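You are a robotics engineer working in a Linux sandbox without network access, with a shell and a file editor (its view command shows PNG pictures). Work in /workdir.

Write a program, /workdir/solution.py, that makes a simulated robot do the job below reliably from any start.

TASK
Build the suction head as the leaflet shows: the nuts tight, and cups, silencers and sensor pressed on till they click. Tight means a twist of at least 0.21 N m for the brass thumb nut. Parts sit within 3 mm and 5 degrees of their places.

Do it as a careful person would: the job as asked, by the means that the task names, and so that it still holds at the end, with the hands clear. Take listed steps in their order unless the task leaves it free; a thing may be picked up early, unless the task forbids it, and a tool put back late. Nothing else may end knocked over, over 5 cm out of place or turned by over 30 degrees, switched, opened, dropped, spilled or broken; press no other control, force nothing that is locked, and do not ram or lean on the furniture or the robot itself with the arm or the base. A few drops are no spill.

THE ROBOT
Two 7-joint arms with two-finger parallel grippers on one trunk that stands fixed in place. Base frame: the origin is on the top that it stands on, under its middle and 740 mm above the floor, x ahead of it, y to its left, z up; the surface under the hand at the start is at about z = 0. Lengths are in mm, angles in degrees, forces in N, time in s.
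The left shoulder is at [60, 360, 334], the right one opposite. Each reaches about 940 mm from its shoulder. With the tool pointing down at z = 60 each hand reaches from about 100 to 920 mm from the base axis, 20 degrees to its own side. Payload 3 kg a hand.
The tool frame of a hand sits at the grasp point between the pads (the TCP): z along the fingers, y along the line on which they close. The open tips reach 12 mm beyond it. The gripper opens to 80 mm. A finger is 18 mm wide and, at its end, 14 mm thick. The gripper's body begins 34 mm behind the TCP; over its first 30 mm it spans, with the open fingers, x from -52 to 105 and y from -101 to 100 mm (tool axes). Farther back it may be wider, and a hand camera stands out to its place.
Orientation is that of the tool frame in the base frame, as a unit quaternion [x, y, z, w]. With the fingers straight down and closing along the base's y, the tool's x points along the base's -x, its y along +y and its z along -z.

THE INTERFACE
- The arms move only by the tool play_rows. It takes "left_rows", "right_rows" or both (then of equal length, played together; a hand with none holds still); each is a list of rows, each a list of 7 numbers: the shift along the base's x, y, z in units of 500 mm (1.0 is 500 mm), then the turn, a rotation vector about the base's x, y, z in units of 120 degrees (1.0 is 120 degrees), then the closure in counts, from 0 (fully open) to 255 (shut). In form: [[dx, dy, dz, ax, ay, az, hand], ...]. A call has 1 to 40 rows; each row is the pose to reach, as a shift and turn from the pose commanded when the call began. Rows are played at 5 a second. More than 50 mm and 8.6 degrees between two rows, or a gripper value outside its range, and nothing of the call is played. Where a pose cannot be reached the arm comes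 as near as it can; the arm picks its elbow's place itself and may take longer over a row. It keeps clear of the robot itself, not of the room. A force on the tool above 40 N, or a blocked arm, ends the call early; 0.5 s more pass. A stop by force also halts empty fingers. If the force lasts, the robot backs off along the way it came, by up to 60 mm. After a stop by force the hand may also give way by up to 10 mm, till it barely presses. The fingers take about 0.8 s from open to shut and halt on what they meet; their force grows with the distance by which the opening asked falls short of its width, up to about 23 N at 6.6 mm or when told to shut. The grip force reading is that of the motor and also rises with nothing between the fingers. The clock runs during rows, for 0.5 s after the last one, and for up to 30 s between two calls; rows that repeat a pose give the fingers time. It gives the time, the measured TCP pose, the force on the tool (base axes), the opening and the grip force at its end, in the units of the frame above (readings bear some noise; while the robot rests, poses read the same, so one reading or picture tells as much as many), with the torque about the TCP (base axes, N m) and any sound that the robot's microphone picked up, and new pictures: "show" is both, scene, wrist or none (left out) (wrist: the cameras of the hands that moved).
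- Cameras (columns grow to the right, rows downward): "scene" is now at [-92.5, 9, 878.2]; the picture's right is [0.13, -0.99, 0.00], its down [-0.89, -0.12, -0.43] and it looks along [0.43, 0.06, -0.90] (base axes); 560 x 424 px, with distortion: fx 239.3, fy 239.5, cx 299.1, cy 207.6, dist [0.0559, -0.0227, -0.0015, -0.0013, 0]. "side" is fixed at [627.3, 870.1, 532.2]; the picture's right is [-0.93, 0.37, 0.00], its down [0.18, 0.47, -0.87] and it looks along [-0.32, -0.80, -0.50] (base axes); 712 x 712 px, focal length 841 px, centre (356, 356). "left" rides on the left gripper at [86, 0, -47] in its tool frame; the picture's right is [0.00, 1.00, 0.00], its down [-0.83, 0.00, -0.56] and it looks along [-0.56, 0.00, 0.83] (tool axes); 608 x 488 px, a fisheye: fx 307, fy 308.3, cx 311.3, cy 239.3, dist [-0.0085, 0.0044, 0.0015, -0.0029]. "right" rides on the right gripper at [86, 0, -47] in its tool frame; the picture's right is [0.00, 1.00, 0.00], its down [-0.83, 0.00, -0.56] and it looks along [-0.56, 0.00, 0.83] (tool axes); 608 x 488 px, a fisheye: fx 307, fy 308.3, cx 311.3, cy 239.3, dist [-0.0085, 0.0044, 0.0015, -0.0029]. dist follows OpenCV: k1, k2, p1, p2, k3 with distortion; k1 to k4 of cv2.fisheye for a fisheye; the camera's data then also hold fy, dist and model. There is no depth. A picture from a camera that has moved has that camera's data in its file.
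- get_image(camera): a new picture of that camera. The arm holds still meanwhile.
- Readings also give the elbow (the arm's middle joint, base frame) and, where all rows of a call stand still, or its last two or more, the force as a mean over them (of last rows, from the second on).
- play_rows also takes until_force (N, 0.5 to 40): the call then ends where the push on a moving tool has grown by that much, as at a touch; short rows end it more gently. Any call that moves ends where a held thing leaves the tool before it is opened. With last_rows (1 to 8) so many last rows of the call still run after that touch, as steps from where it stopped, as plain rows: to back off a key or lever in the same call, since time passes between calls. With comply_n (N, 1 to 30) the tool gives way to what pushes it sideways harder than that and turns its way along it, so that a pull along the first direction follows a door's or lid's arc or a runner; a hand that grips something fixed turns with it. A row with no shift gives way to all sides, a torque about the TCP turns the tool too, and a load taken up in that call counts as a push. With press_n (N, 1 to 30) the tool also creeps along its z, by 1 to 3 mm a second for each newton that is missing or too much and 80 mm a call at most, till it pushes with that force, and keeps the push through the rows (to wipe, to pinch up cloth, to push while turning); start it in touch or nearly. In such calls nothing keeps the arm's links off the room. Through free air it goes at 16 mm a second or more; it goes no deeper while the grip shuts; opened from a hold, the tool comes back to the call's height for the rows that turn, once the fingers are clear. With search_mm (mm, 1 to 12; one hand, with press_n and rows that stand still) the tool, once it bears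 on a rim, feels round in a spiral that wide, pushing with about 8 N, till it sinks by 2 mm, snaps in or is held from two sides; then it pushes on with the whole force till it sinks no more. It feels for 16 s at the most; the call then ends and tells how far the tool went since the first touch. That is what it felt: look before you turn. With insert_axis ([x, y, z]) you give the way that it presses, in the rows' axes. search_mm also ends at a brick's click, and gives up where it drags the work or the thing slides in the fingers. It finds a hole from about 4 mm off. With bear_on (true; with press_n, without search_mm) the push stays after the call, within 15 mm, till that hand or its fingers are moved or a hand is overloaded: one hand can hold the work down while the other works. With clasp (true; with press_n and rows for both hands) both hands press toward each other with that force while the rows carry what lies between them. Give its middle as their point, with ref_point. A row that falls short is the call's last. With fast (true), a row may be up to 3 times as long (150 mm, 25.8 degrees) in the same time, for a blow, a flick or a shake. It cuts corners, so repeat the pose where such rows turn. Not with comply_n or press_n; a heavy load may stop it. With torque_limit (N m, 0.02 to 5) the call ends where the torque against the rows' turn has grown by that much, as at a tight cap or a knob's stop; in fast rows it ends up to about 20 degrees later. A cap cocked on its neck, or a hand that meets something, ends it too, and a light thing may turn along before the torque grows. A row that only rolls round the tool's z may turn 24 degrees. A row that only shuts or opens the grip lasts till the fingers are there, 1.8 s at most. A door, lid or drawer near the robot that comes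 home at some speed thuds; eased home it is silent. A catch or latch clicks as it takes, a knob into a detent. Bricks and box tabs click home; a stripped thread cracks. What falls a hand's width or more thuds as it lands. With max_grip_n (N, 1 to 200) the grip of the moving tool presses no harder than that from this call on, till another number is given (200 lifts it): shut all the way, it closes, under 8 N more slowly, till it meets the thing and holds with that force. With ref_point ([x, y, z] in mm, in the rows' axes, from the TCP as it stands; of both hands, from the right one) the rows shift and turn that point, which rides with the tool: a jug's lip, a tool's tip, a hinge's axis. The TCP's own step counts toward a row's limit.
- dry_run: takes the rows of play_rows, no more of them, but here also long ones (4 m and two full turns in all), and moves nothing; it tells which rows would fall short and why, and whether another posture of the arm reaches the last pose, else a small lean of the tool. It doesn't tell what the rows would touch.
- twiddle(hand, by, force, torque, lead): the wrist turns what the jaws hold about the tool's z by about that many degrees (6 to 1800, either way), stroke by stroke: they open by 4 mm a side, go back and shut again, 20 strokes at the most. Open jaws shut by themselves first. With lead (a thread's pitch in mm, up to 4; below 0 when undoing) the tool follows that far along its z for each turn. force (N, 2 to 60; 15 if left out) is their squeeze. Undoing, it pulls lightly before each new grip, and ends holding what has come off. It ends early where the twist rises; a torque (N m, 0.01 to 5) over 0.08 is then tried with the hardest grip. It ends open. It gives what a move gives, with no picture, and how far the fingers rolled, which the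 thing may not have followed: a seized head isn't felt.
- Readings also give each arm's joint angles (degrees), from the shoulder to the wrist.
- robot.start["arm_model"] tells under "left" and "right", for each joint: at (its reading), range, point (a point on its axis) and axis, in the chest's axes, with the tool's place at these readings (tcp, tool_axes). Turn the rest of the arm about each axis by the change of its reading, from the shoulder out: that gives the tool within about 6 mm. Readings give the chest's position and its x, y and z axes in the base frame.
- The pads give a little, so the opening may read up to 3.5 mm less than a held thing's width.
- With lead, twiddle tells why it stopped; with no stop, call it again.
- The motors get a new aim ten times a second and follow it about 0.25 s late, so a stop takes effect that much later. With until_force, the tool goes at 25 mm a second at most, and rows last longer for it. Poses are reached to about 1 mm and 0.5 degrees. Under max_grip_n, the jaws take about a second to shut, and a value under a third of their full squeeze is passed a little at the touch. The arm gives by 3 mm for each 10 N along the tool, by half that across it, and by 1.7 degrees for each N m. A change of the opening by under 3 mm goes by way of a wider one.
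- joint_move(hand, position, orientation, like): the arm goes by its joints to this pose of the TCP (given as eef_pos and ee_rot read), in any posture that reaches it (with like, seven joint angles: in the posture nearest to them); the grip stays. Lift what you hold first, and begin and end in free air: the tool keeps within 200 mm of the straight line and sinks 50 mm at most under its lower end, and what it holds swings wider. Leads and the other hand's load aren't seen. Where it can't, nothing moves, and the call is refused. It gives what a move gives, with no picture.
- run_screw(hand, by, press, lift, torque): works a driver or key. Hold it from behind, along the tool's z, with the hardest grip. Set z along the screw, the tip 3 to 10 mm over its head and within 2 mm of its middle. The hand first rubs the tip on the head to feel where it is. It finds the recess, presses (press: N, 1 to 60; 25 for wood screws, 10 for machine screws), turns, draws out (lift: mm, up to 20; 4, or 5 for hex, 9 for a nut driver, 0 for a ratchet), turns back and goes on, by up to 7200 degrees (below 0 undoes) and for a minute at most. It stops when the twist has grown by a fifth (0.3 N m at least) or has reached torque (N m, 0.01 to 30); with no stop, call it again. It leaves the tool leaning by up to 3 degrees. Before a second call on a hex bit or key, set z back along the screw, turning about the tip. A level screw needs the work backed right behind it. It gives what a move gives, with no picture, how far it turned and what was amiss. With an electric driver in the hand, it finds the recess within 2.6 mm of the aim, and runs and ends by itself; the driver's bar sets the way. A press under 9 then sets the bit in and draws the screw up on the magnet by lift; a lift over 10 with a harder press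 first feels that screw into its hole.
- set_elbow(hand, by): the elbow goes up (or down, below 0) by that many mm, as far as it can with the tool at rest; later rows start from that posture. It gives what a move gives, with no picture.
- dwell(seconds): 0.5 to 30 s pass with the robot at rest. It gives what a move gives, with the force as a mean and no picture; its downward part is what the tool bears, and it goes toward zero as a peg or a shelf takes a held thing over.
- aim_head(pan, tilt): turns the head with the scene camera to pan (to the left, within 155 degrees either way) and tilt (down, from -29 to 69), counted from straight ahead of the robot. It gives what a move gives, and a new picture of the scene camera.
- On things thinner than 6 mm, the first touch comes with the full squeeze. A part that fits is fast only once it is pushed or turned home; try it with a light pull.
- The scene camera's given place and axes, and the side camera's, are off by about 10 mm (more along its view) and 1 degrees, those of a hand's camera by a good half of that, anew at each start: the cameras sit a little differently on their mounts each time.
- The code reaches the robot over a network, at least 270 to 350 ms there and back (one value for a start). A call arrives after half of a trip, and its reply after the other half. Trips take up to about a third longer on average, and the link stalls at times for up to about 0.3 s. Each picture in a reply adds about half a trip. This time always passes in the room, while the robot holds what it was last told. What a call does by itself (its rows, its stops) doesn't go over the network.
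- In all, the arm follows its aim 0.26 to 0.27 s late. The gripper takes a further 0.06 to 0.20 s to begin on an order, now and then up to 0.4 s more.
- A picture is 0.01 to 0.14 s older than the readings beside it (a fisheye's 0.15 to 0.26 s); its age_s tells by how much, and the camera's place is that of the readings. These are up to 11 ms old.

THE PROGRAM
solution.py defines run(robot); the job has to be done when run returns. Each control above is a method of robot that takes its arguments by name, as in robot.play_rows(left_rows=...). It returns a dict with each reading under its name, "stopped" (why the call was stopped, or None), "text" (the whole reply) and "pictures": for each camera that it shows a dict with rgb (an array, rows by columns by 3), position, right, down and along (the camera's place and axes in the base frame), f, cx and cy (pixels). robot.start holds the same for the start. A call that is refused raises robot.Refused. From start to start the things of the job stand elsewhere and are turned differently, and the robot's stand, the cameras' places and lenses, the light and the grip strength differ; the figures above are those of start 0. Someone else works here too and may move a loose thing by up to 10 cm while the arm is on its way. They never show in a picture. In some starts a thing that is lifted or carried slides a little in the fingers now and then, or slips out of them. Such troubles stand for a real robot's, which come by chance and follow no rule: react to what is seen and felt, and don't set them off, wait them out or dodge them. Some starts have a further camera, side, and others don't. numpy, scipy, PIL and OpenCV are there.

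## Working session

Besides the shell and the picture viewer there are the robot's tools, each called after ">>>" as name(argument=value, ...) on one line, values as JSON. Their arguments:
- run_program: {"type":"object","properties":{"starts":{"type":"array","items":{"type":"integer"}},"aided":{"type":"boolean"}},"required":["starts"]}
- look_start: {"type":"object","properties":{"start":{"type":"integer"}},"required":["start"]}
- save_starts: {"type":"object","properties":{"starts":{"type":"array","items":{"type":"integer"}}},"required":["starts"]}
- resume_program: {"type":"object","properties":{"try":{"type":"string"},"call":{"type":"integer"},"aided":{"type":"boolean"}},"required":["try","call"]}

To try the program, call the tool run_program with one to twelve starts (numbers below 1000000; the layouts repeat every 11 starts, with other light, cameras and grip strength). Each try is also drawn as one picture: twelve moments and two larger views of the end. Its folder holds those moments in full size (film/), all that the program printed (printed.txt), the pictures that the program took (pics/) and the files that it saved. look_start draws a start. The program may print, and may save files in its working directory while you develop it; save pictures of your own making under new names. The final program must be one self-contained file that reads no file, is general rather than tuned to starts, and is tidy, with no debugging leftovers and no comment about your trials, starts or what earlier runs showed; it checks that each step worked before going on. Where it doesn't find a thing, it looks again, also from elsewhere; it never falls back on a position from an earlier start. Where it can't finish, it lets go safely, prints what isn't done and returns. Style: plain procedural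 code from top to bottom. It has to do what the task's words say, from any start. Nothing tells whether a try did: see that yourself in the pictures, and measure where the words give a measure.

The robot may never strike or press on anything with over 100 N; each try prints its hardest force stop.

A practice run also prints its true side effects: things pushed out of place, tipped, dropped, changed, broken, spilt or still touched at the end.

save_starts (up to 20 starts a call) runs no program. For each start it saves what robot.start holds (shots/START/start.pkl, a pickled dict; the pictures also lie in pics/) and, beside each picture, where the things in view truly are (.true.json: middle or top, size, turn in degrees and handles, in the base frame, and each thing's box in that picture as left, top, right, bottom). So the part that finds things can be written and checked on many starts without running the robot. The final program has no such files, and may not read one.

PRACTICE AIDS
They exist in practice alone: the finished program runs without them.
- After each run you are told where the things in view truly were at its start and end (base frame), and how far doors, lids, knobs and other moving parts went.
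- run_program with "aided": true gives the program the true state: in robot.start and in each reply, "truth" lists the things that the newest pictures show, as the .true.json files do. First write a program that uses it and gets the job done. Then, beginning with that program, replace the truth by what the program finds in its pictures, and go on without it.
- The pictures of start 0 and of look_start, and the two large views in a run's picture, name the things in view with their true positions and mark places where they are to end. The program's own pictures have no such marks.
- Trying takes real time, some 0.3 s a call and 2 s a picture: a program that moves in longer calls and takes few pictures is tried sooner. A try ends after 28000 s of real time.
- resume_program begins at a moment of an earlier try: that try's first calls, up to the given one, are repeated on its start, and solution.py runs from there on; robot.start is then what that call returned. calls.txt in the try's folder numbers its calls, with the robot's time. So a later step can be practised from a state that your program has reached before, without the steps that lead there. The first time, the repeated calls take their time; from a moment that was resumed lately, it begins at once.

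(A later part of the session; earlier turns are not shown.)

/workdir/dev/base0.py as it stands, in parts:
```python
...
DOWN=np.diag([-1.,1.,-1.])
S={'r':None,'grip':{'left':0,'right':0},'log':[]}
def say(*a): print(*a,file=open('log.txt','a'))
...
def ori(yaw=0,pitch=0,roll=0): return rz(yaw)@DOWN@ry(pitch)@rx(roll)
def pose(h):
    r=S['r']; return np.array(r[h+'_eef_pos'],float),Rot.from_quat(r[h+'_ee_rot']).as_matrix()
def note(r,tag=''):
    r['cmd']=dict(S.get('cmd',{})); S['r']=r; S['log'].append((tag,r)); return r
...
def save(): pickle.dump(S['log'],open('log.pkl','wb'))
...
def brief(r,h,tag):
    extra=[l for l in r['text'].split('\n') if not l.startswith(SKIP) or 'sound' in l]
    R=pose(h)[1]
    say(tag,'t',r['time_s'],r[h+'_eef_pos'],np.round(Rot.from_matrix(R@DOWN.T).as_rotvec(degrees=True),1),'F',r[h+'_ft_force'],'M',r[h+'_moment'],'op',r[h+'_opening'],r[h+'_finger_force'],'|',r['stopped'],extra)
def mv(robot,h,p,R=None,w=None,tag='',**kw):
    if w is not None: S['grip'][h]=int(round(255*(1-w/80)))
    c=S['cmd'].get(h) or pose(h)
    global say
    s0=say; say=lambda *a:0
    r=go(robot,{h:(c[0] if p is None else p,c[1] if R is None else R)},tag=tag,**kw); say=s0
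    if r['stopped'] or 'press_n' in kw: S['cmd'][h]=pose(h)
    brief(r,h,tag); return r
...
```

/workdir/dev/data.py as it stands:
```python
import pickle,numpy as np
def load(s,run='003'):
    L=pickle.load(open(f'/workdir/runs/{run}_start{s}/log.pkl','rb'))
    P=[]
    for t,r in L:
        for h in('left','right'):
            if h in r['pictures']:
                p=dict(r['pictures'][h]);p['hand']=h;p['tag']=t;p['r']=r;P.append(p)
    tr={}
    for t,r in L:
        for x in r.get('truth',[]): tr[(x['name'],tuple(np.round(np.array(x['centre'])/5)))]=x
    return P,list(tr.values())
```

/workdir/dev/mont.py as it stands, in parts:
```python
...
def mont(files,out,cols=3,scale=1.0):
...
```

>>> run_program(starts=[3], aided=true)

```text
start 3: the program ran to its end; ended at 246 s after 84 calls; force stops 2, the hardest at 56 N; side effects: none; picture: runs/005_start3/film.png
truly, at the start (base frame, mm): slotted side plate middle [172.0, 25.0, 31.0], turned -3.0 degrees; slotted side plate middle [467.0, -173.0, 31.0], turned -24.0 degrees; ejector cartridge middle [251.0, -232.0, 21.0], turned 3.0 degrees; ejector cartridge middle [495.0, -329.0, 21.0], turned 132.0 degrees; suction cup middle [217.0, 250.0, 17.0], turned 30.0 degrees; suction cup middle [413.0, 219.0, 17.0], turned 139.0 degrees; suction cup middle [476.0, 140.0, 17.0], turned 50.0 degrees; suction cup middle [482.0, 387.0, 17.0], turned -34.0 degrees; suction cup middle [91.0, 224.0, 17.0], turned -178.0 degrees; suction cup middle [306.0, 233.0, 17.0], turned -24.0 degrees; brass thumb nut middle [527.0, 320.0, 8.0], turned -108.0 degrees; brass thumb nut middle [163.0, 440.0, 8.0], turned -12.0 degrees; brass thumb nut middle [214.0, -90.0, 8.0], turned -123.0 degrees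; brass thumb nut middle [134.0, -206.0, 8.0], turned 102.0 degrees; silencer middle [254.0, -171.0, 17.0], turned -43.0 degrees; silencer middle [492.0, -400.0, 17.0], turned -90.0 degrees
truly, at the end (base frame, mm): slotted side plate middle [172.0, 25.0, 31.0], turned -3.0 degrees; slotted side plate middle [366.0, -128.0, 89.0], turned -89.0 degrees; ejector cartridge middle [251.0, -232.0, 21.0], turned 3.0 degrees; ejector cartridge middle [453.0, -29.0, 63.0], turned 136.0 degrees; suction cup middle [217.0, 250.0, 17.0], turned 30.0 degrees; suction cup middle [413.0, 219.0, 17.0], turned 139.0 degrees; suction cup middle [476.0, 140.0, 17.0], turned 50.0 degrees; suction cup middle [397.0, 58.0, 82.0], turned -80.0 degrees; suction cup middle [91.0, 224.0, 17.0], turned -178.0 degrees; suction cup middle [306.0, 233.0, 17.0], turned -24.0 degrees; brass thumb nut middle [527.0, 320.0, 8.0], turned -108.0 degrees; brass thumb nut middle [333.0, -116.0, 76.0], turned 80.0 degrees; brass thumb nut middle [134.0, -206.0, 8.0], turned 102.0 degrees; silencer middle [254.0, -171.0, 17.0], turned -43.0 degrees; silencer middle [453.0, -30.0, 81.0], turned -90.0 degrees; carton sensor middle [279.0, 0.0, 66.0], turned 166.0 degrees
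```

```bash
cd /workdir; grep -v -E "^(pre|over|up)" runs/005_start3/log.txt | cut -c1-420
```

```text
x left t 2.8 real 2.7 pos [399.6 400.2 201.2] err [-0.4  0.2  1.2] [-0.11 -0.11  0.  ] q [1.0, -23.7, -9.0, 164.9, -5.6, 38.7, -2.9] F [-0.3, -0.8, 0.1] open 80.0 None
x right t 2.8 real 2.7 pos [ 400.4 -400.2  199.5] err [ 0.4 -0.2 -0.5] [ 0.11 -0.11  0.  ] q [-4.0, -23.1, -3.1, 164.8, -1.9, 38.2, -5.4] F [-0.9, -0.8, 0.2] open 79.6 None
CART above t 4.4 [496.2, -329.7, 149.7] [-0.1  0.1  0. ] F [0.4, 0.1, -0.8] M [0.02, 0.02, 0.01] op 39.9 0.0 | None []
down t 7.9 [494.2, -328.8, 41.4] [0. 0. 0.] F [0.0, 0.7, 0.9] M [0.0, -0.01, 0.02] op 39.9 0.0 | None []
shut t 9.8 [494.2, -328.9, 41.6] [0. 0. 0.] F [-0.1, -0.2, 0.0] M [0.0, 0.03, -0.03] op 14.4 19.7 | None []
lift t 12.3 [494.5, -329.0, 169.7] [0. 0. 0.] F [0.9, -0.5, 0.0] M [0.0, 0.0, 0.01] op 14.4 19.8 | None []
hover t 17.6 [453.7, -30.0, 111.4] [0. 0. 0.] F [0.2, -0.3, -0.1] M [0.02, 0.0, -0.02] op 14.4 20.0 | None []
touch t 19.5 [453.7, -30.1, 103.2] [0. 0. 0.] F [0.9, -0.8, -1.0] M [0.02, -0.02, 0.01] op 14.5 19.8 | stopped in row 5 (right hand): the force on the tool changed by as much as was asked; the commanded pose now lies on the row's line, as far along as the tool got ["stopped in row 5 (right hand): the force on the tool changed by as much as was asked; the commanded pose now lies on the row's line, as far along as the 
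search t 27.1 [452.0, -28.9, 83.6] [-0.6  0.1  0.5] F [-0.2, -2.1, 0.7] M [-0.05, 0.01, 0.02] op 14.5 19.8 | stopped in row 10 (right hand): it sank and bears again, or is held from two sides; the commanded pose is now the measured one ['the right tool went since the first touch: [-1.6, 1.0, 0.0]', 'stopped in row 10 (right hand): it sank and bears again, or is held from two sides; the commanded pose is now the measu
open t 33.1 [454.7, -28.1, 77.5] [-0.5  0.2  0.3] F [0.4, -0.2, -0.4] M [0.0, -0.01, 0.02] op 40.2 0.0 | None []
SIL above t 40.2 [488.8, -399.3, 138.4] [-0.2  0.2  0.1] F [0.1, -0.1, 0.4] M [-0.01, 0.02, -0.04] op 46.1 0.1 | None []
down t 44.5 [489.6, -399.8, 14.1] [-0.1  0.5  0.1] F [-0.6, -0.3, 0.5] M [-0.02, -0.01, -0.01] op 46.1 0.0 | None []
shut t 46.4 [489.5, -399.8, 14.1] [-0.2  0.5  0.1] F [-0.3, 0.3, 0.7] M [0.03, 0.01, 0.0] op 25.3 19.8 | None []
lift t 48.9 [489.3, -399.6, 159.9] [-0.2  0.5  0.1] F [-0.3, -0.7, -0.4] M [0.02, 0.03, 0.01] op 25.3 20.3 | None []
hover t 55.2 [451.2, -28.9, 98.6] [-0.2  0.5  0.1] F [-0.2, 0.7, -0.4] M [-0.03, -0.04, -0.01] op 25.3 20.1 | None []
touch t 58.1 [450.3, -30.1, 78.4] [-0.1  0.5  0.1] F [0.5, -0.3, 1.2] M [0.04, 0.02, 0.0] op 24.8 20.0 | stopped in row 9 (right hand): the force on the tool changed by as much as was asked; the commanded pose now lies on the row's line, as far along as the tool got ['heard: snap', "stopped in row 9 (right hand): the force on the tool changed by as much as was asked; the commanded pose now lies on the row's line, as 
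search t 65.5 [450.3, -30.1, 78.4] [0.  0.3 0.1] F [0.0, 0.7, 0.4] M [-0.04, -0.03, 0.02] op 25.0 20.3 | stopped in row 10 (right hand): it sank and bears again, or is held from two sides; the commanded pose is now the measured one ['the right tool went since the first touch: [0.0, -0.1, 0.0]', 'stopped in row 10 (right hand): it sank and bears again, or is held from two sides; the commanded pose is now the measured 
open t 70.0 [450.2, -30.1, 78.3] [0.  0.  0.1] F [0.0, -0.7, 0.7] M [0.01, 0.03, 0.0] op 46.1 0.0 | None []
PLATE above t 76.0 [494.5, -185.5, 138.8] [ 0.1  0.4 66.2] F [0.0, 0.4, 0.0] M [0.03, -0.03, -0.05] op 30.4 0.1 | None []
down t 79.6 [493.7, -185.6, 43.8] [-0.1  0.5 66. ] F [-0.3, 0.0, 0.0] M [0.01, -0.01, 0.01] op 30.4 0.1 | None []
shut t 81.5 [493.6, -185.5, 43.9] [-0.1  0.5 66. ] F [0.5, 0.5, 0.1] M [0.03, -0.01, 0.0] op 3.8 20.1 | None []
lift t 83.8 [494.6, -184.8, 158.7] [-0.1  0.5 66. ] F [-0.7, 0.2, -1.9] M [-0.01, -0.01, 0.01] op 3.8 20.1 | None []
hover t 88.3 [364.2, -158.0, 121.6] [ 0.1  0.5 -0.2] F [-0.7, 0.5, -1.3] M [-0.07, 0.01, 0.0] op 3.8 20.0 | None []
touch t 91.1 [364.8, -157.9, 101.9] [ 0.1  0.5 -0.2] F [0.5, 0.3, -1.5] M [-0.02, 0.02, -0.01] op 3.8 19.7 | stopped in row 9 (right hand): the force on the tool changed by as much as was asked; the commanded pose now lies on the row's line, as far along as the tool got ["stopped in row 9 (right hand): the force on the tool changed by as much as was asked; the commanded pose now lies on the row's line, as far along a
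search t 98.0 [365.7, -159.4, 101.7] [0.7 0.3 0.3] F [-0.2, -0.3, 0.4] M [0.01, 0.1, 0.03] op 3.8 19.8 | stopped in row 10 (right hand): it sank and bears again, or is held from two sides; the commanded pose is now the measured one ['the right tool went since the first touch: [0.7, -1.5, -0.3]', 'stopped in row 10 (right hand): it sank and bears again, or is held from two sides; the commanded pose is now the measured
open t 103.3 [367.2, -158.9, 94.5] [ 0.7 -0.2  0.5] F [-0.5, -0.1, -0.4] M [0.0, -0.01, -0.03] op 30.2 0.0 | None []
NUT above t 109.8 [212.5, -90.6, 142.2] [-0.3  0.3 89.9] F [0.4, 0.2, -0.7] M [0.01, 0.02, 0.01] op 47.9 0.1 | None []
down t 113.6 [212.3, -89.2, 23.1] [-0.3  0.1 89.9] F [0.5, 0.2, 0.0] M [-0.02, 0.0, -0.02] op 47.9 0.1 | stopped in row 4 (right hand): the force on the tool passed its limit at 40 N (the readings are from after the stop); the commanded pose is now the measured one ['stops so far: 1, the hardest at 40 N', 'stopped in row 4 (right hand): the force on the tool passed its limit at 40 N (the readings are from after the s
shut t 115.4 [212.5, -88.8, 24.9] [-0.5 -0.3 89.8] F [-0.1, 0.5, 1.4] M [-0.1, -0.08, 0.02] op 26.3 19.3 | None ['stops so far: 1, the hardest at 40 N']
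lift t 118.0 [213.9, -91.0, 170.6] [-0.3  0.3 89.8] F [-1.2, -0.4, -1.2] M [-0.01, 0.02, -0.01] op 26.3 20.3 | None ['stops so far: 1, the hardest at 40 N']
hover t 121.8 [332.9, -117.1, 98.0] [ 0.1 -0.1 90. ] F [0.2, -0.5, -1.1] M [0.01, -0.01, -0.02] op 26.3 19.9 | None ['stops so far: 1, the hardest at 40 N']
touch t 123.6 [332.9, -117.0, 92.9] [ 0.1 -0.1 89.9] F [-0.2, 0.7, 0.4] M [0.06, 0.06, -0.02] op 25.3 20.3 | stopped in row 4 (right hand): the force on the tool changed by as much as was asked; the commanded pose now lies on the row's line, as far along as the tool got ['stops so far: 1, the hardest at 40 N', "stopped in row 4 (right hand): the force on the tool changed by as much as was asked; the commanded pose no
search t 127.6 [332.9, -117.0, 92.8] [ 0.1 -0.4 90. ] F [0.0, 0.4, 0.6] M [0.01, 0.03, -0.02] op 25.3 20.2 | stopped in row 10 (right hand): it sank and bears again, or is held from two sides; the commanded pose is now the measured one ['the right tool went since the first touch: [0.0, 0.0, -0.1]', 'stops so far: 1, the hardest at 40 N', 'stopped in row 10 (right hand): it sank and bears again, or is held from two si
turn t 129.5 [332.4, -116.8, 92.7] [ 0.1 -0.1 60. ] F [-0.8, -0.8, 4.1] M [0.0, 0.03, -0.01] op 25.3 19.8 | None ['stops so far: 1, the hardest at 40 N']
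open t 131.7 [332.4, -116.9, 92.6] [ 0.1 -0.1 60. ] F [-0.1, 0.2, 0.4] M [0.01, 0.02, 0.02] op 44.2 0.0 | None ['stops so far: 1, the hardest at 40 N']
tw {'by': 360, 'lead': 2, 'torque': 0.25} t 162.9 [332.9, -115.5, 93.2] [ 0.1  0.  89.8] F [0.4, 0.1, -0.1] M [0.01, 0.01, 0.03] op 42.0 0.0 | None ['stops so far: 1, the hardest at 40 N', 'fingers rolled: 360.0', 'strokes: 4']
see t 164.0 [332.9, -115.5, 93.2] [ 0.1  0.  89.8] F [-0.9, 0.5, -0.7] M [0.01, 0.01, 0.01] op 42.0 0.0 | None ['stops so far: 1, the hardest at 40 N']
tw {'by': 360, 'lead': 2, 'torque': 0.25} t 178.1 [317.2, -112.9, 93.2] [ -1.4  -1.4 -19.9] F [-5.1, 0.9, 2.2] M [-0.16, -0.13, -0.25] op 62.9 0.0 | the force on the tool passed its limit at 56 N (the readings are from after the stop); the commanded pose is now the measured one ['stops so far: 2, the hardest at 56 N', 'stopped: the force on the tool passed its limit at 56 N (the readings are from after the stop); the
see t 179.2 [317.2, -112.5, 92.6] [ -1.6  -1.  -19.7] F [-4.9, 1.1, 2.8] M [-0.09, -0.16, -0.19] op 63.3 0.7 | None ['stops so far: 2, the hardest at 56 N']
SENSOR above t 183.7 [422.6, -444.5, 148.3] [0.1 0.6 0.7] F [0.0, 0.2, 0.0] M [-0.01, 0.03, -0.02] op 39.9 0.0 | None ['stops so far: 2, the hardest at 56 N']
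down t 187.1 [423.1, -444.2, 31.6] [-0.1  0.6  0.5] F [0.3, 0.3, 0.5] M [-0.01, -0.03, 0.0] op 39.9 0.1 | None ['stops so far: 2, the hardest at 56 N']
shut t 189.2 [423.1, -444.3, 31.8] [-0.1  0.6  0.5] F [-0.5, -0.1, -0.1] M [0.04, -0.02, 0.01] op 16.7 20.1 | None ['stops so far: 2, the hardest at 56 N']
lift t 191.6 [423.7, -444.8, 169.0] [-0.1  0.6  0.5] F [-0.4, 0.5, -0.3] M [0.02, 0.01, -0.01] op 16.7 19.9 | None ['stops so far: 2, the hardest at 56 N']
hover t 197.2 [280.0, -0.1, 94.7] [-0.1  0.6  0.5] F [-0.4, -0.3, 0.4] M [-0.01, 0.0, 0.0] op 16.7 19.6 | None ['stops so far: 2, the hardest at 56 N']
touch t 200.0 [280.6, 0.2, 75.2] [-0.1  0.7  0.5] F [0.6, -1.0, -0.1] M [0.03, 0.02, -0.01] op 16.7 20.2 | stopped in row 9 (right hand): the force on the tool changed by as much as was asked; the commanded pose now lies on the row's line, as far along as the tool got ['heard: snap', 'stops so far: 2, the hardest at 56 N', "stopped in row 9 (right hand): the force on the tool changed by as much as was asked; the comm
search t 206.5 [280.6, 0.2, 75.2] [0.  0.5 1.3] F [0.6, 0.0, 0.3] M [0.0, 0.0, 0.02] op 16.7 20.7 | stopped in row 10 (right hand): it sank and bears again, or is held from two sides; the commanded pose is now the measured one ['the right tool went since the first touch: [0.0, 0.0, -0.1]', 'stops so far: 2, the hardest at 56 N', 'stopped in row 10 (right hand): it sank and bears again, or is held from two sides; the 
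open t 211.1 [280.8, 0.2, 74.8] [0.  0.6 1.1] F [0.2, 0.6, 0.6] M [0.0, -0.01, -0.03] op 40.1 0.0 | None ['heard: pop', 'stops so far: 2, the hardest at 56 N']
away t 217.6 [399.7, -400.1, 190.5] [0.2 0.6 1.3] F [-0.2, 1.0, -0.6] M [0.03, -0.01, -0.01] op 40.1 0.1 | None ['stops so far: 2, the hardest at 56 N']
CUP above t 219.0 [481.1, 386.2, 151.0] [0.  0.2 0. ] F [0.0, -0.1, -0.8] M [0.0, 0.02, -0.02] op 56.2 0.0 | None ['stops so far: 2, the hardest at 56 N']
down t 222.5 [481.8, 386.7, 27.5] [0. 0. 0.] F [-0.1, -1.3, 0.8] M [0.01, 0.03, 0.02] op 56.2 0.0 | None ['stops so far: 2, the hardest at 56 N']
shut t 224.3 [481.8, 386.6, 27.6] [0. 0. 0.] F [0.0, -0.8, -0.8] M [-0.02, -0.01, -0.01] op 37.0 19.6 | None ['stops so far: 2, the hardest at 56 N']
lift t 226.8 [482.7, 388.2, 171.1] [0. 0. 0.] F [-0.4, -0.7, -0.4] M [0.06, 0.0, -0.03] op 37.0 19.6 | None ['stops so far: 2, the hardest at 56 N']
hover t 232.4 [397.6, 59.0, 109.0] [  0.1   0.  -45.1] F [0.6, 0.6, -0.3] M [-0.03, -0.01, -0.04] op 37.0 20.6 | None ['stops so far: 2, the hardest at 56 N']
touch t 234.2 [397.9, 58.6, 103.6] [  0.1   0.  -45.1] F [-0.7, -0.7, 0.9] M [-0.01, -0.02, 0.0] op 37.0 19.9 | stopped in row 4 (left hand): the force on the tool changed by as much as was asked; the commanded pose now lies on the row's line, as far along as the tool got ['stops so far: 2, the hardest at 56 N', "stopped in row 4 (left hand): the force on the tool changed by as much as was asked; the commanded pose n
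search t 237.3 [396.5, 58.6, 92.4] [  0.5  -0.7 -45. ] F [-1.0, -0.8, 0.6] M [0.01, -0.03, 0.02] op 37.0 20.6 | stopped in row 10 (left hand): it sank and bears again, or is held from two sides; the commanded pose is now the measured one ['the left tool went since the first touch: [-1.3, -0.1, -10.5]', 'heard: snap', 'stops so far: 2, the hardest at 56 N', 'stopped in row 10 (left hand): it sank and bears again, or i
open t 242.5 [396.8, 57.0, 92.3] [  0.4  -0.8 -45. ] F [0.0, 0.9, -0.5] M [0.03, -0.06, 0.01] op 49.8 0.0 | None ['heard: pop', 'stops so far: 2, the hardest at 56 N']
```

```bash
cd /workdir; grep -E "^(press|tw)" runs/005_start3/log.txt | sed 's/the commanded pose[^"]*//g; s/.stops so far: [^]]* N.//' | cut -c1-300; cd dev; python3 -c "
from data import *;from mont import mont
import cv2
P,_=load(3,'005'); P=P[2:]
ims=[]
for p in P:
    i=p['rgb'][::-1,::-1,::-1][60:300,160:440].copy(); cv2.putText(i,p['tag'],(3,14),0,0.5,(0,255,255),1); ims.append(i)
mont(ims,'/workdir/v/a.png',7,1)"
```

```text
press t 29.8 [454.5, -28.7, 77.0] [-0.5 -0.3  0.5] F [-1.7, -6.7, 25.8] M [-0.02, 0.04, 0.01] op 14.6 19.5 | None []
press t 68.1 [450.3, -30.1, 78.3] [0.  0.  0.1] F [-9.4, -8.2, 28.6] M [-0.11, 0.0, -0.03] op 25.0 19.9 | None []
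press t 100.6 [367.2, -158.8, 94.6] [ 0.7 -0.1  0.5] F [-1.3, -1.9, 21.7] M [-0.06, 0.05, 0.08] op 3.8 19.9 | None []
tw {'by': 360, 'lead': 2, 'torque': 0.25} t 162.9 [332.9, -115.5, 93.2] [ 0.1  0.  89.8] F [0.4, 0.1, -0.1] M [0.01, 0.01, 0.03] op 42.0 0.0 | None [, 'fingers rolled: 360.0', 'strokes: 4']
tw {'by': 360, 'lead': 2, 'torque': 0.25} t 178.1 [317.2, -112.9, 93.2] [ -1.4  -1.4 -19.9] F [-5.1, 0.9, 2.2] M [-0.16, -0.13, -0.25] op 62.9 0.0 | the force on the tool passed its limit at 56 N (the readings are from after the stop); 
press t 209.1 [280.6, 0.3, 74.9] [0.1 0.3 1.3] F [-4.8, -8.1, 26.3] M [-0.06, 0.01, 0.02] op 16.9 19.9 | None []
press t 239.9 [396.6, 58.4, 92.3] [  0.5  -1.2 -45. ] F [-8.9, 7.3, 30.0] M [0.07, -0.1, 0.04] op 37.0 19.4 | None []
```

View /workdir/v/a.png

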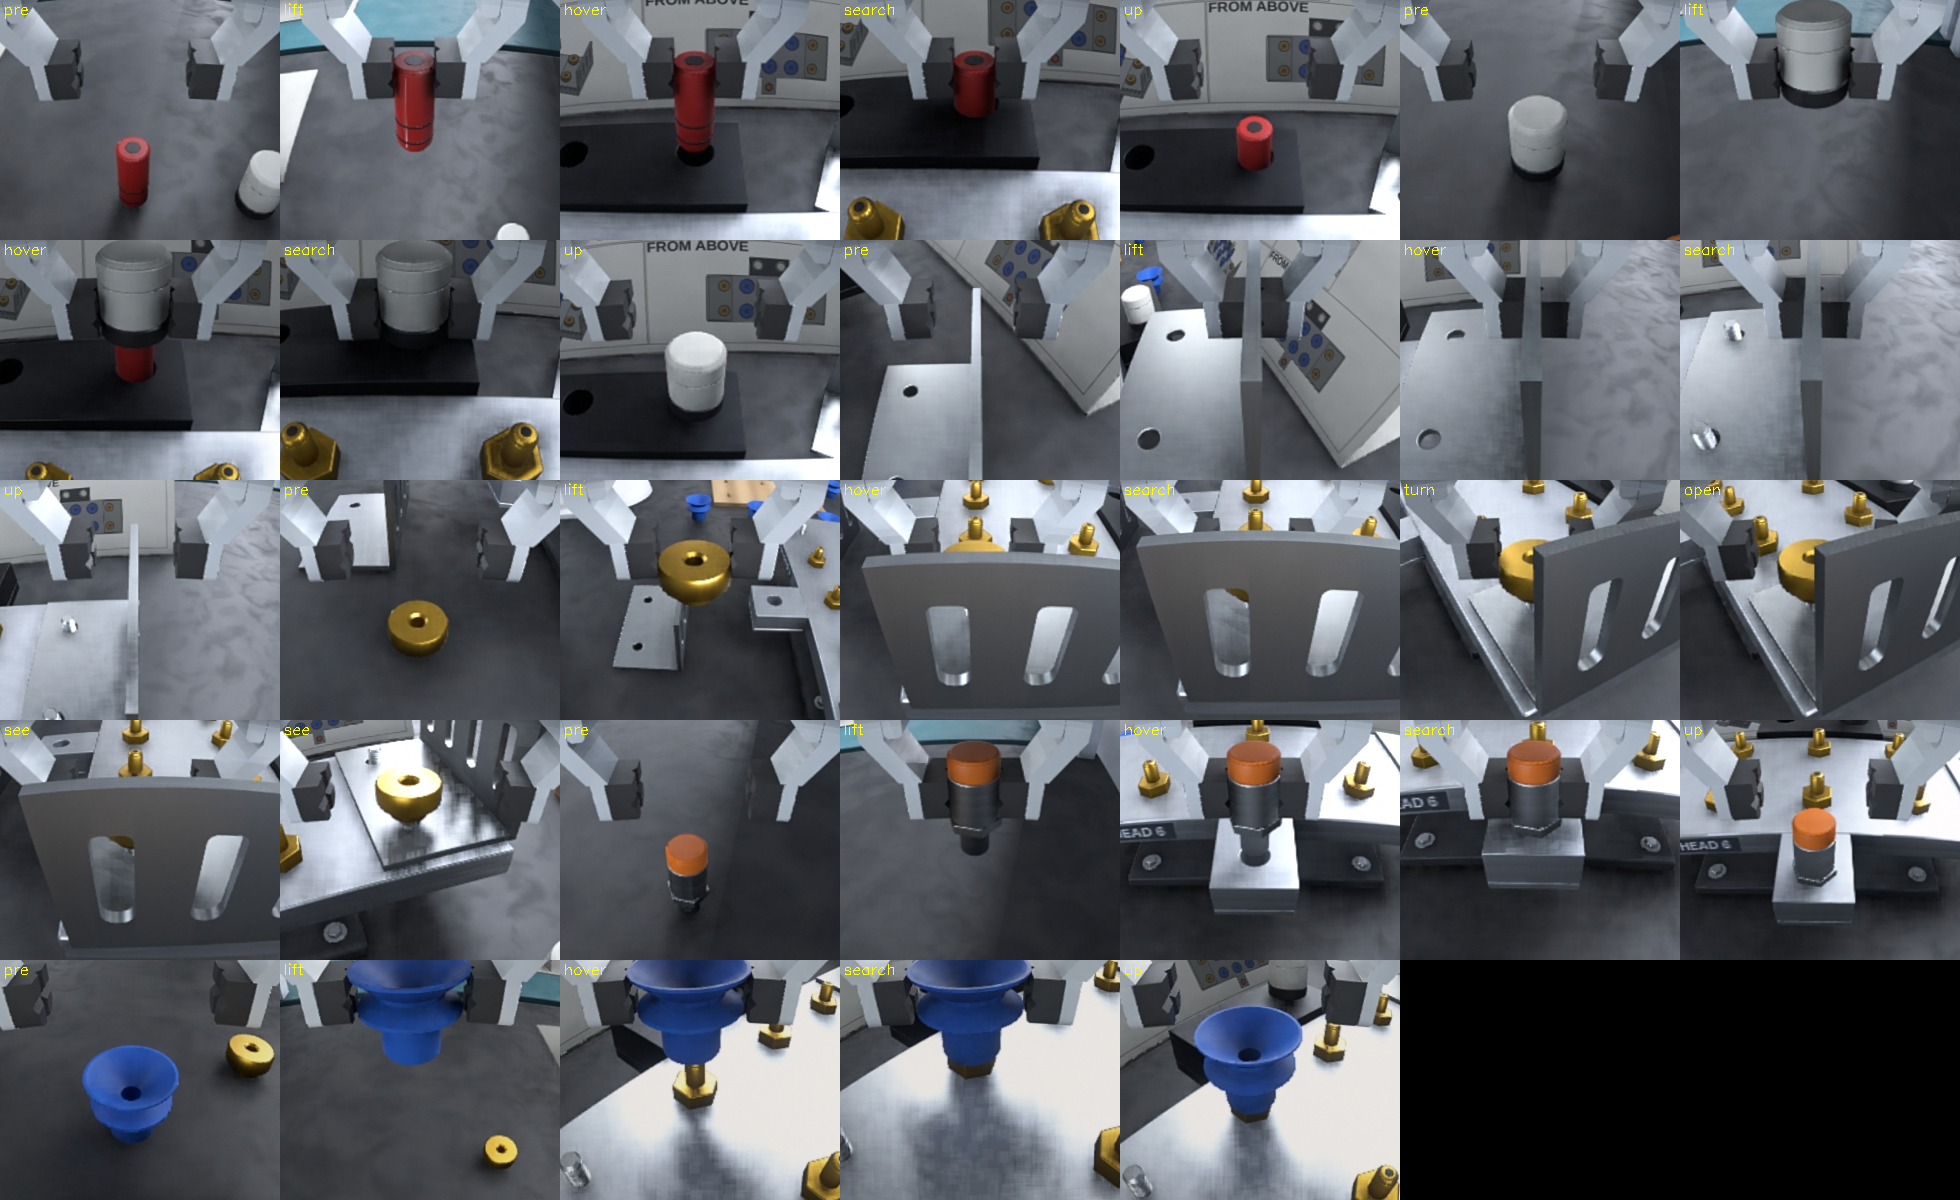

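```bash
cd /workdir; grep -E "^(up|over)" runs/005_start3/log.txt | head -3 | cut -c1-150; grep -E " (118.0|121.8|232.4|237.3|197.2) s" runs/005_start3/calls.txt
python3 - <<'EOF'
s=open('dev/base0.py').read()
s=s.replace("'|',r['stopped'],extra)","'|',(r['stopped'] or '')[11:80],[e for e in extra if not e.startswith('stop')],[(t['name'][-6:],t['centre'],t['yaw'],t['tilt']) for t in r.get('truth',[]) if r['pictures'] and np.linalg.norm(np.array(t['centre'])-r[h+'_eef_pos'])<35])")
s=s.replace("S={'r':None,","S={'cmd':{},'r':None,")
open('dev/base0.py','w').write(s)
EOF
cat dev/base0.py > solution.py; cat >> solution.py <<'EOF'
def run(robot):
    note(dict(robot.start),'start'); h='right'; S['grip'][h]=255
    try:
        xy=(333,-116)
        mv(robot,h,(*xy,170),ori(90),tag='over'); mv(robot,h,(*xy,102),ori(130),step=20,hold=2,tag='hover',show='wrist')
        mv(robot,h,(*xy,80),step=1.5,until_force=3,tag='touch',show='wrist')
        z=pose(h)[0][2]
        mv(robot,h,(*xy,z-1),ori(50),turn=8,tag='turn',show='wrist',torque_limit=0.25)
        for i in range(26):
            mv(robot,h,None,w=35,tag='open')
            mv(robot,h,None,ori(130),turn=20,tag='back')
            if i==0: mv(robot,h,(*xy,88.5),tag='down')
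            mv(robot,h,None,w=0,tag='shut')
            r=mv(robot,h,None,ori(50),turn=16,tag='turn',torque_limit=0.25,show='wrist')
            if r['stopped']: break
    finally: save()
EOF
```

```text
over t 15.7 [453.0, -28.9, 168.7] [0. 0. 0.] F [-0.2, -0.3, -1.2] M [-0.03, -0.02, -0.03] op 14.4 19.8 | None []
up t 35.1 [449.6, -29.4, 119.7] [-0.5  0.1  0.3] F [-0.4, -0.2, 0.3] M [-0.01, 0.06, 0.01] op 40.2 0.0 | None []
up t 36.5 [449.1, -29.6, 168.7] [-0.5  0.1  0.3] F [0.4, -1.0, -1.5] M [0.06, -0.03, -0.01] op 40.2 0.0 | None []
45 118.0 s play_rows
47 121.8 s play_rows
64 197.2 s play_rows
78 232.4 s play_rows
80 237.3 s play_rows
```

```bash
cd /workdir; ls; ls dev runs; cat solution.py
```

```text
dev
pics
runs
shots
solution.py
start0
v
dev:
base0.py
cal003.pkl
cal003b.pkl
cal003c.pkl
cam.py
data.py
m1.py
m2.py
m3.py
m4.py
m5.py
m6.py
m7.py
m8.py
mont.py
x1.npy
x3.npy

runs:
002_start0
003_start1
003_start10
003_start11
003_start2
003_start3
003_start4
003_start5
003_start6
003_start7
003_start8
003_start9
004_start3
005_start3
import numpy as np, pickle, time, cv2
from scipy.spatial.transform import Rotation as Rot
DOWN=np.diag([-1.,1.,-1.])
S={'cmd':{},'r':None,'grip':{'left':0,'right':0},'log':[]}
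def say(*a): print(*a,file=open('log.txt','a'))
def rz(a): return Rot.from_euler('z',a,degrees=True).as_matrix()
def ry(a): return Rot.from_euler('y',a,degrees=True).as_matrix()
def rx(a): return Rot.from_euler('x',a,degrees=True).as_matrix()
def ori(yaw=0,pitch=0,roll=0): return rz(yaw)@DOWN@ry(pitch)@rx(roll)
def pose(h):
    r=S['r']; return np.array(r[h+'_eef_pos'],float),Rot.from_quat(r[h+'_ee_rot']).as_matrix()
def note(r,tag=''):
    r['cmd']=dict(S.get('cmd',{})); S['r']=r; S['log'].append((tag,r)); return r
def go(robot,targets,step=40,turn=8,tag='',hold=0,**kw):
    d={}
    n=1
    for h,(p,R) in targets.items():
        p0,R0=S.setdefault('cmd',{}).get(h) or pose(h); S['cmd'][h]=(np.array(p,float),R)
        dp=np.array(p,float)-p0; dr=Rot.from_matrix(R@R0.T).as_rotvec(degrees=True)
        d[h]=(dp,dr); n=max(n,int(np.ceil(np.linalg.norm(dp)/step)),int(np.ceil(np.linalg.norm(dr)/turn)))
    a={h+'_rows':[list(dp*min(i,n)/n/500)+list(dr*min(i,n)/n/120)+[S['grip'][h]] for i in range(1,n+1+hold)] for h,(dp,dr) in d.items()}
    t=time.time()
    r=note(robot.play_rows(**a,**kw),tag)
    for h,(p,R) in targets.items():
        p1,R1=pose(h)
        say(tag,h,'t %.1f real %.1f'%(r['time_s'],time.time()-t),'pos',p1,'err',np.round(p1-p,2),np.round(Rot.from_matrix(R1@R.T).as_rotvec(degrees=True),2),'q',r[h+'_joint angles'],'F',r[h+'_ft_force'],'open',r[h+'_opening'],r['stopped'])
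    return r
def save(): pickle.dump(S['log'],open('log.pkl','wb'))
def lookpose(target,dist,yaw,tilt=0):
    R=ori(yaw,34.26-tilt)
    al=R@np.array([-0.563,0,0.8264])
    return np.array(target,float)-al*dist-R@np.array([86,0,-47.]),R
SKIP=('time_s','chest','head','left_','right_','left joints','right joints')
def brief(r,h,tag):
    extra=[l for l in r['text'].split('\n') if not l.startswith(SKIP) or 'sound' in l]
    R=pose(h)[1]
    say(tag,'t',r['time_s'],r[h+'_eef_pos'],np.round(Rot.from_matrix(R@DOWN.T).as_rotvec(degrees=True),1),'F',r[h+'_ft_force'],'M',r[h+'_moment'],'op',r[h+'_opening'],r[h+'_finger_force'],'|',(r['stopped'] or '')[11:80],[e for e in extra if not e.startswith('stop')],[(t['name'][-6:],t['centre'],t['yaw'],t['tilt']) for t in r.get('truth',[]) if r['pictures'] and np.linalg.norm(np.array(t['centre'])-r[h+'_eef_pos'])<35])
def mv(robot,h,p,R=None,w=None,tag='',**kw):
    if w is not None: S['grip'][h]=int(round(255*(1-w/80)))
    c=S['cmd'].get(h) or pose(h)
    global say
    s0=say; say=lambda *a:0
    r=go(robot,{h:(c[0] if p is None else p,c[1] if R is None else R)},tag=tag,**kw); say=s0
    if r['stopped'] or 'press_n' in kw: S['cmd'][h]=pose(h)
    brief(r,h,tag); return r
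def tw(robot,h,**kw):
    r=note(robot.twiddle(hand=h,**kw),'tw'); S['cmd'][h]=pose(h); S['grip'][h]=int(round(255*(1-r[h+'_opening']/80))); brief(r,h,'tw %s'%kw); return r
def pick(robot,h,xy,z,R,w,tag):
    mv(robot,h,(*xy,150),R,w,tag+' above'); mv(robot,h,(*xy,z+45),tag='pre',hold=2,show='wrist'); mv(robot,h,(*xy,z),step=12,tag='down'); mv(robot,h,None,w=0,hold=2,tag='shut'); mv(robot,h,(*xy,170),step=25,tag='lift',hold=2,show='wrist')
def run(robot):
    note(dict(robot.start),'start'); h='right'; S['grip'][h]=255
    try:
        xy=(333,-116)
        mv(robot,h,(*xy,170),ori(90),tag='over'); mv(robot,h,(*xy,102),ori(130),step=20,hold=2,tag='hover',show='wrist')
        mv(robot,h,(*xy,80),step=1.5,until_force=3,tag='touch',show='wrist')
        z=pose(h)[0][2]
        mv(robot,h,(*xy,z-1),ori(50),turn=8,tag='turn',show='wrist',torque_limit=0.25)
        for i in range(26):
            mv(robot,h,None,w=35,tag='open')
            mv(robot,h,None,ori(130),turn=20,tag='back')
            if i==0: mv(robot,h,(*xy,88.5),tag='down')
            mv(robot,h,None,w=0,tag='shut')
            r=mv(robot,h,None,ori(50),turn=16,tag='turn',torque_limit=0.25,show='wrist')
            if r['stopped']: break
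    finally: save()
```

```bash
cd /workdir; cat runs/005_start3/calls.txt | cut -c1-200
```

```text
1 2.8 s play_rows
2 4.4 s play_rows
3 6.0 s play_rows
4 7.9 s play_rows
5 9.8 s play_rows
6 12.3 s play_rows
7 15.7 s play_rows
8 17.6 s play_rows
9 19.5 s play_rows
10 27.1 s play_rows
11 29.8 s play_rows
12 33.1 s play_rows
13 35.1 s play_rows
14 36.5 s play_rows
15 40.2 s play_rows
16 42.7 s play_rows
17 44.5 s play_rows
18 46.4 s play_rows
19 48.9 s play_rows
20 52.6 s play_rows
21 55.2 s play_rows
22 58.1 s play_rows
23 65.5 s play_rows
24 68.1 s play_rows
25 70.0 s play_rows
26 72.0 s play_rows
27 73.4 s play_rows
28 76.0 s play_rows
29 77.7 s play_rows
30 79.6 s play_rows
31 81.5 s play_rows
32 83.8 s play_rows
33 86.7 s play_rows
34 88.3 s play_rows
35 91.1 s play_rows
36 98.0 s play_rows
37 100.6 s play_rows
38 103.3 s play_rows
39 105.3 s play_rows
40 106.5 s play_rows
41 109.8 s play_rows
42 111.7 s play_rows
43 113.6 s play_rows
44 115.4 s play_rows
45 118.0 s play_rows
46 119.8 s play_rows
47 121.8 s play_rows
48 123.6 s play_rows
49 127.6 s play_rows
50 129.5 s play_rows
51 131.7 s play_rows
52 133.5 s play_rows
53 162.9 s twiddle
54 164.0 s play_rows
55 178.1 s twiddle
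56 179.2 s play_rows
57 181.0 s play_rows
58 183.7 s play_rows
59 185.3 s play_rows
60 187.1 s play_rows
61 189.2 s play_rows
62 191.6 s play_rows
63 195.2 s play_rows
64 197.2 s play_rows
65 200.0 s play_rows
66 206.5 s play_rows
67 209.1 s play_rows
68 211.1 s play_rows
69 213.0 s play_rows
70 214.4 s play_rows
71 217.6 s play_rows
72 219.0 s play_rows
73 220.7 s play_rows
74 222.5 s play_rows
75 224.3 s play_rows
76 226.8 s play_rows
77 230.3 s play_rows
78 232.4 s play_rows
79 234.2 s play_rows
80 237.3 s play_rows
81 239.9 s play_rows
82 242.5 s play_rows
83 244.4 s play_rows
84 245.9 s play_rows
```

>>> resume_program(try="005_start3", call=45, aided=true)

```text
start 3: the program ran to its end; ended at 301 s after 109 calls; force stops 1, the hardest at 40 N; side effects: head nut3 is still touched; picture: runs/006_start3/film.png
truly, at the start (base frame, mm): slotted side plate middle [172.0, 25.0, 31.0], turned -3.0 degrees; slotted side plate middle [467.0, -173.0, 31.0], turned -24.0 degrees; ejector cartridge middle [251.0, -232.0, 21.0], turned 3.0 degrees; ejector cartridge middle [495.0, -329.0, 21.0], turned 132.0 degrees; suction cup middle [217.0, 250.0, 17.0], turned 30.0 degrees; suction cup middle [413.0, 219.0, 17.0], turned 139.0 degrees; suction cup middle [476.0, 140.0, 17.0], turned 50.0 degrees; suction cup middle [482.0, 387.0, 17.0], turned -34.0 degrees; suction cup middle [91.0, 224.0, 17.0], turned -178.0 degrees; suction cup middle [306.0, 233.0, 17.0], turned -24.0 degrees; brass thumb nut middle [527.0, 320.0, 8.0], turned -108.0 degrees; brass thumb nut middle [163.0, 440.0, 8.0], turned -12.0 degrees; brass thumb nut middle [214.0, -90.0, 8.0], turned -123.0 degrees; brass thumb nut middle [134.0, -206.0, 8.0], turned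 102.0 degrees; silencer middle [254.0, -171.0, 17.0], turned -43.0 degrees; silencer middle [492.0, -400.0, 17.0], turned -90.0 degrees
truly, at the end (base frame, mm): slotted side plate middle [172.0, 25.0, 31.0], turned -3.0 degrees; slotted side plate middle [366.0, -128.0, 89.0], turned -90.0 degrees; ejector cartridge middle [251.0, -232.0, 21.0], turned 3.0 degrees; ejector cartridge middle [453.0, -29.0, 63.0], turned 136.0 degrees; suction cup middle [217.0, 250.0, 17.0], turned 30.0 degrees; suction cup middle [413.0, 219.0, 17.0], turned 139.0 degrees; suction cup middle [476.0, 140.0, 17.0], turned 50.0 degrees; suction cup middle [482.0, 387.0, 17.0], turned -34.0 degrees; suction cup middle [91.0, 224.0, 17.0], turned -178.0 degrees; suction cup middle [306.0, 233.0, 17.0], turned -24.0 degrees; brass thumb nut middle [527.0, 320.0, 8.0], turned -108.0 degrees; brass thumb nut middle [163.0, 440.0, 8.0], turned -12.0 degrees; brass thumb nut middle [333.0, -116.0, 70.0], turned -53.0 degrees; brass thumb nut middle [134.0, -206.0, 8.0], turned 102.0 degrees; silencer middle [254.0, -171.0, 17.0], turned -43.0 degrees; silencer middle [453.0, -30.0, 81.0], turned -90.0 degrees
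```

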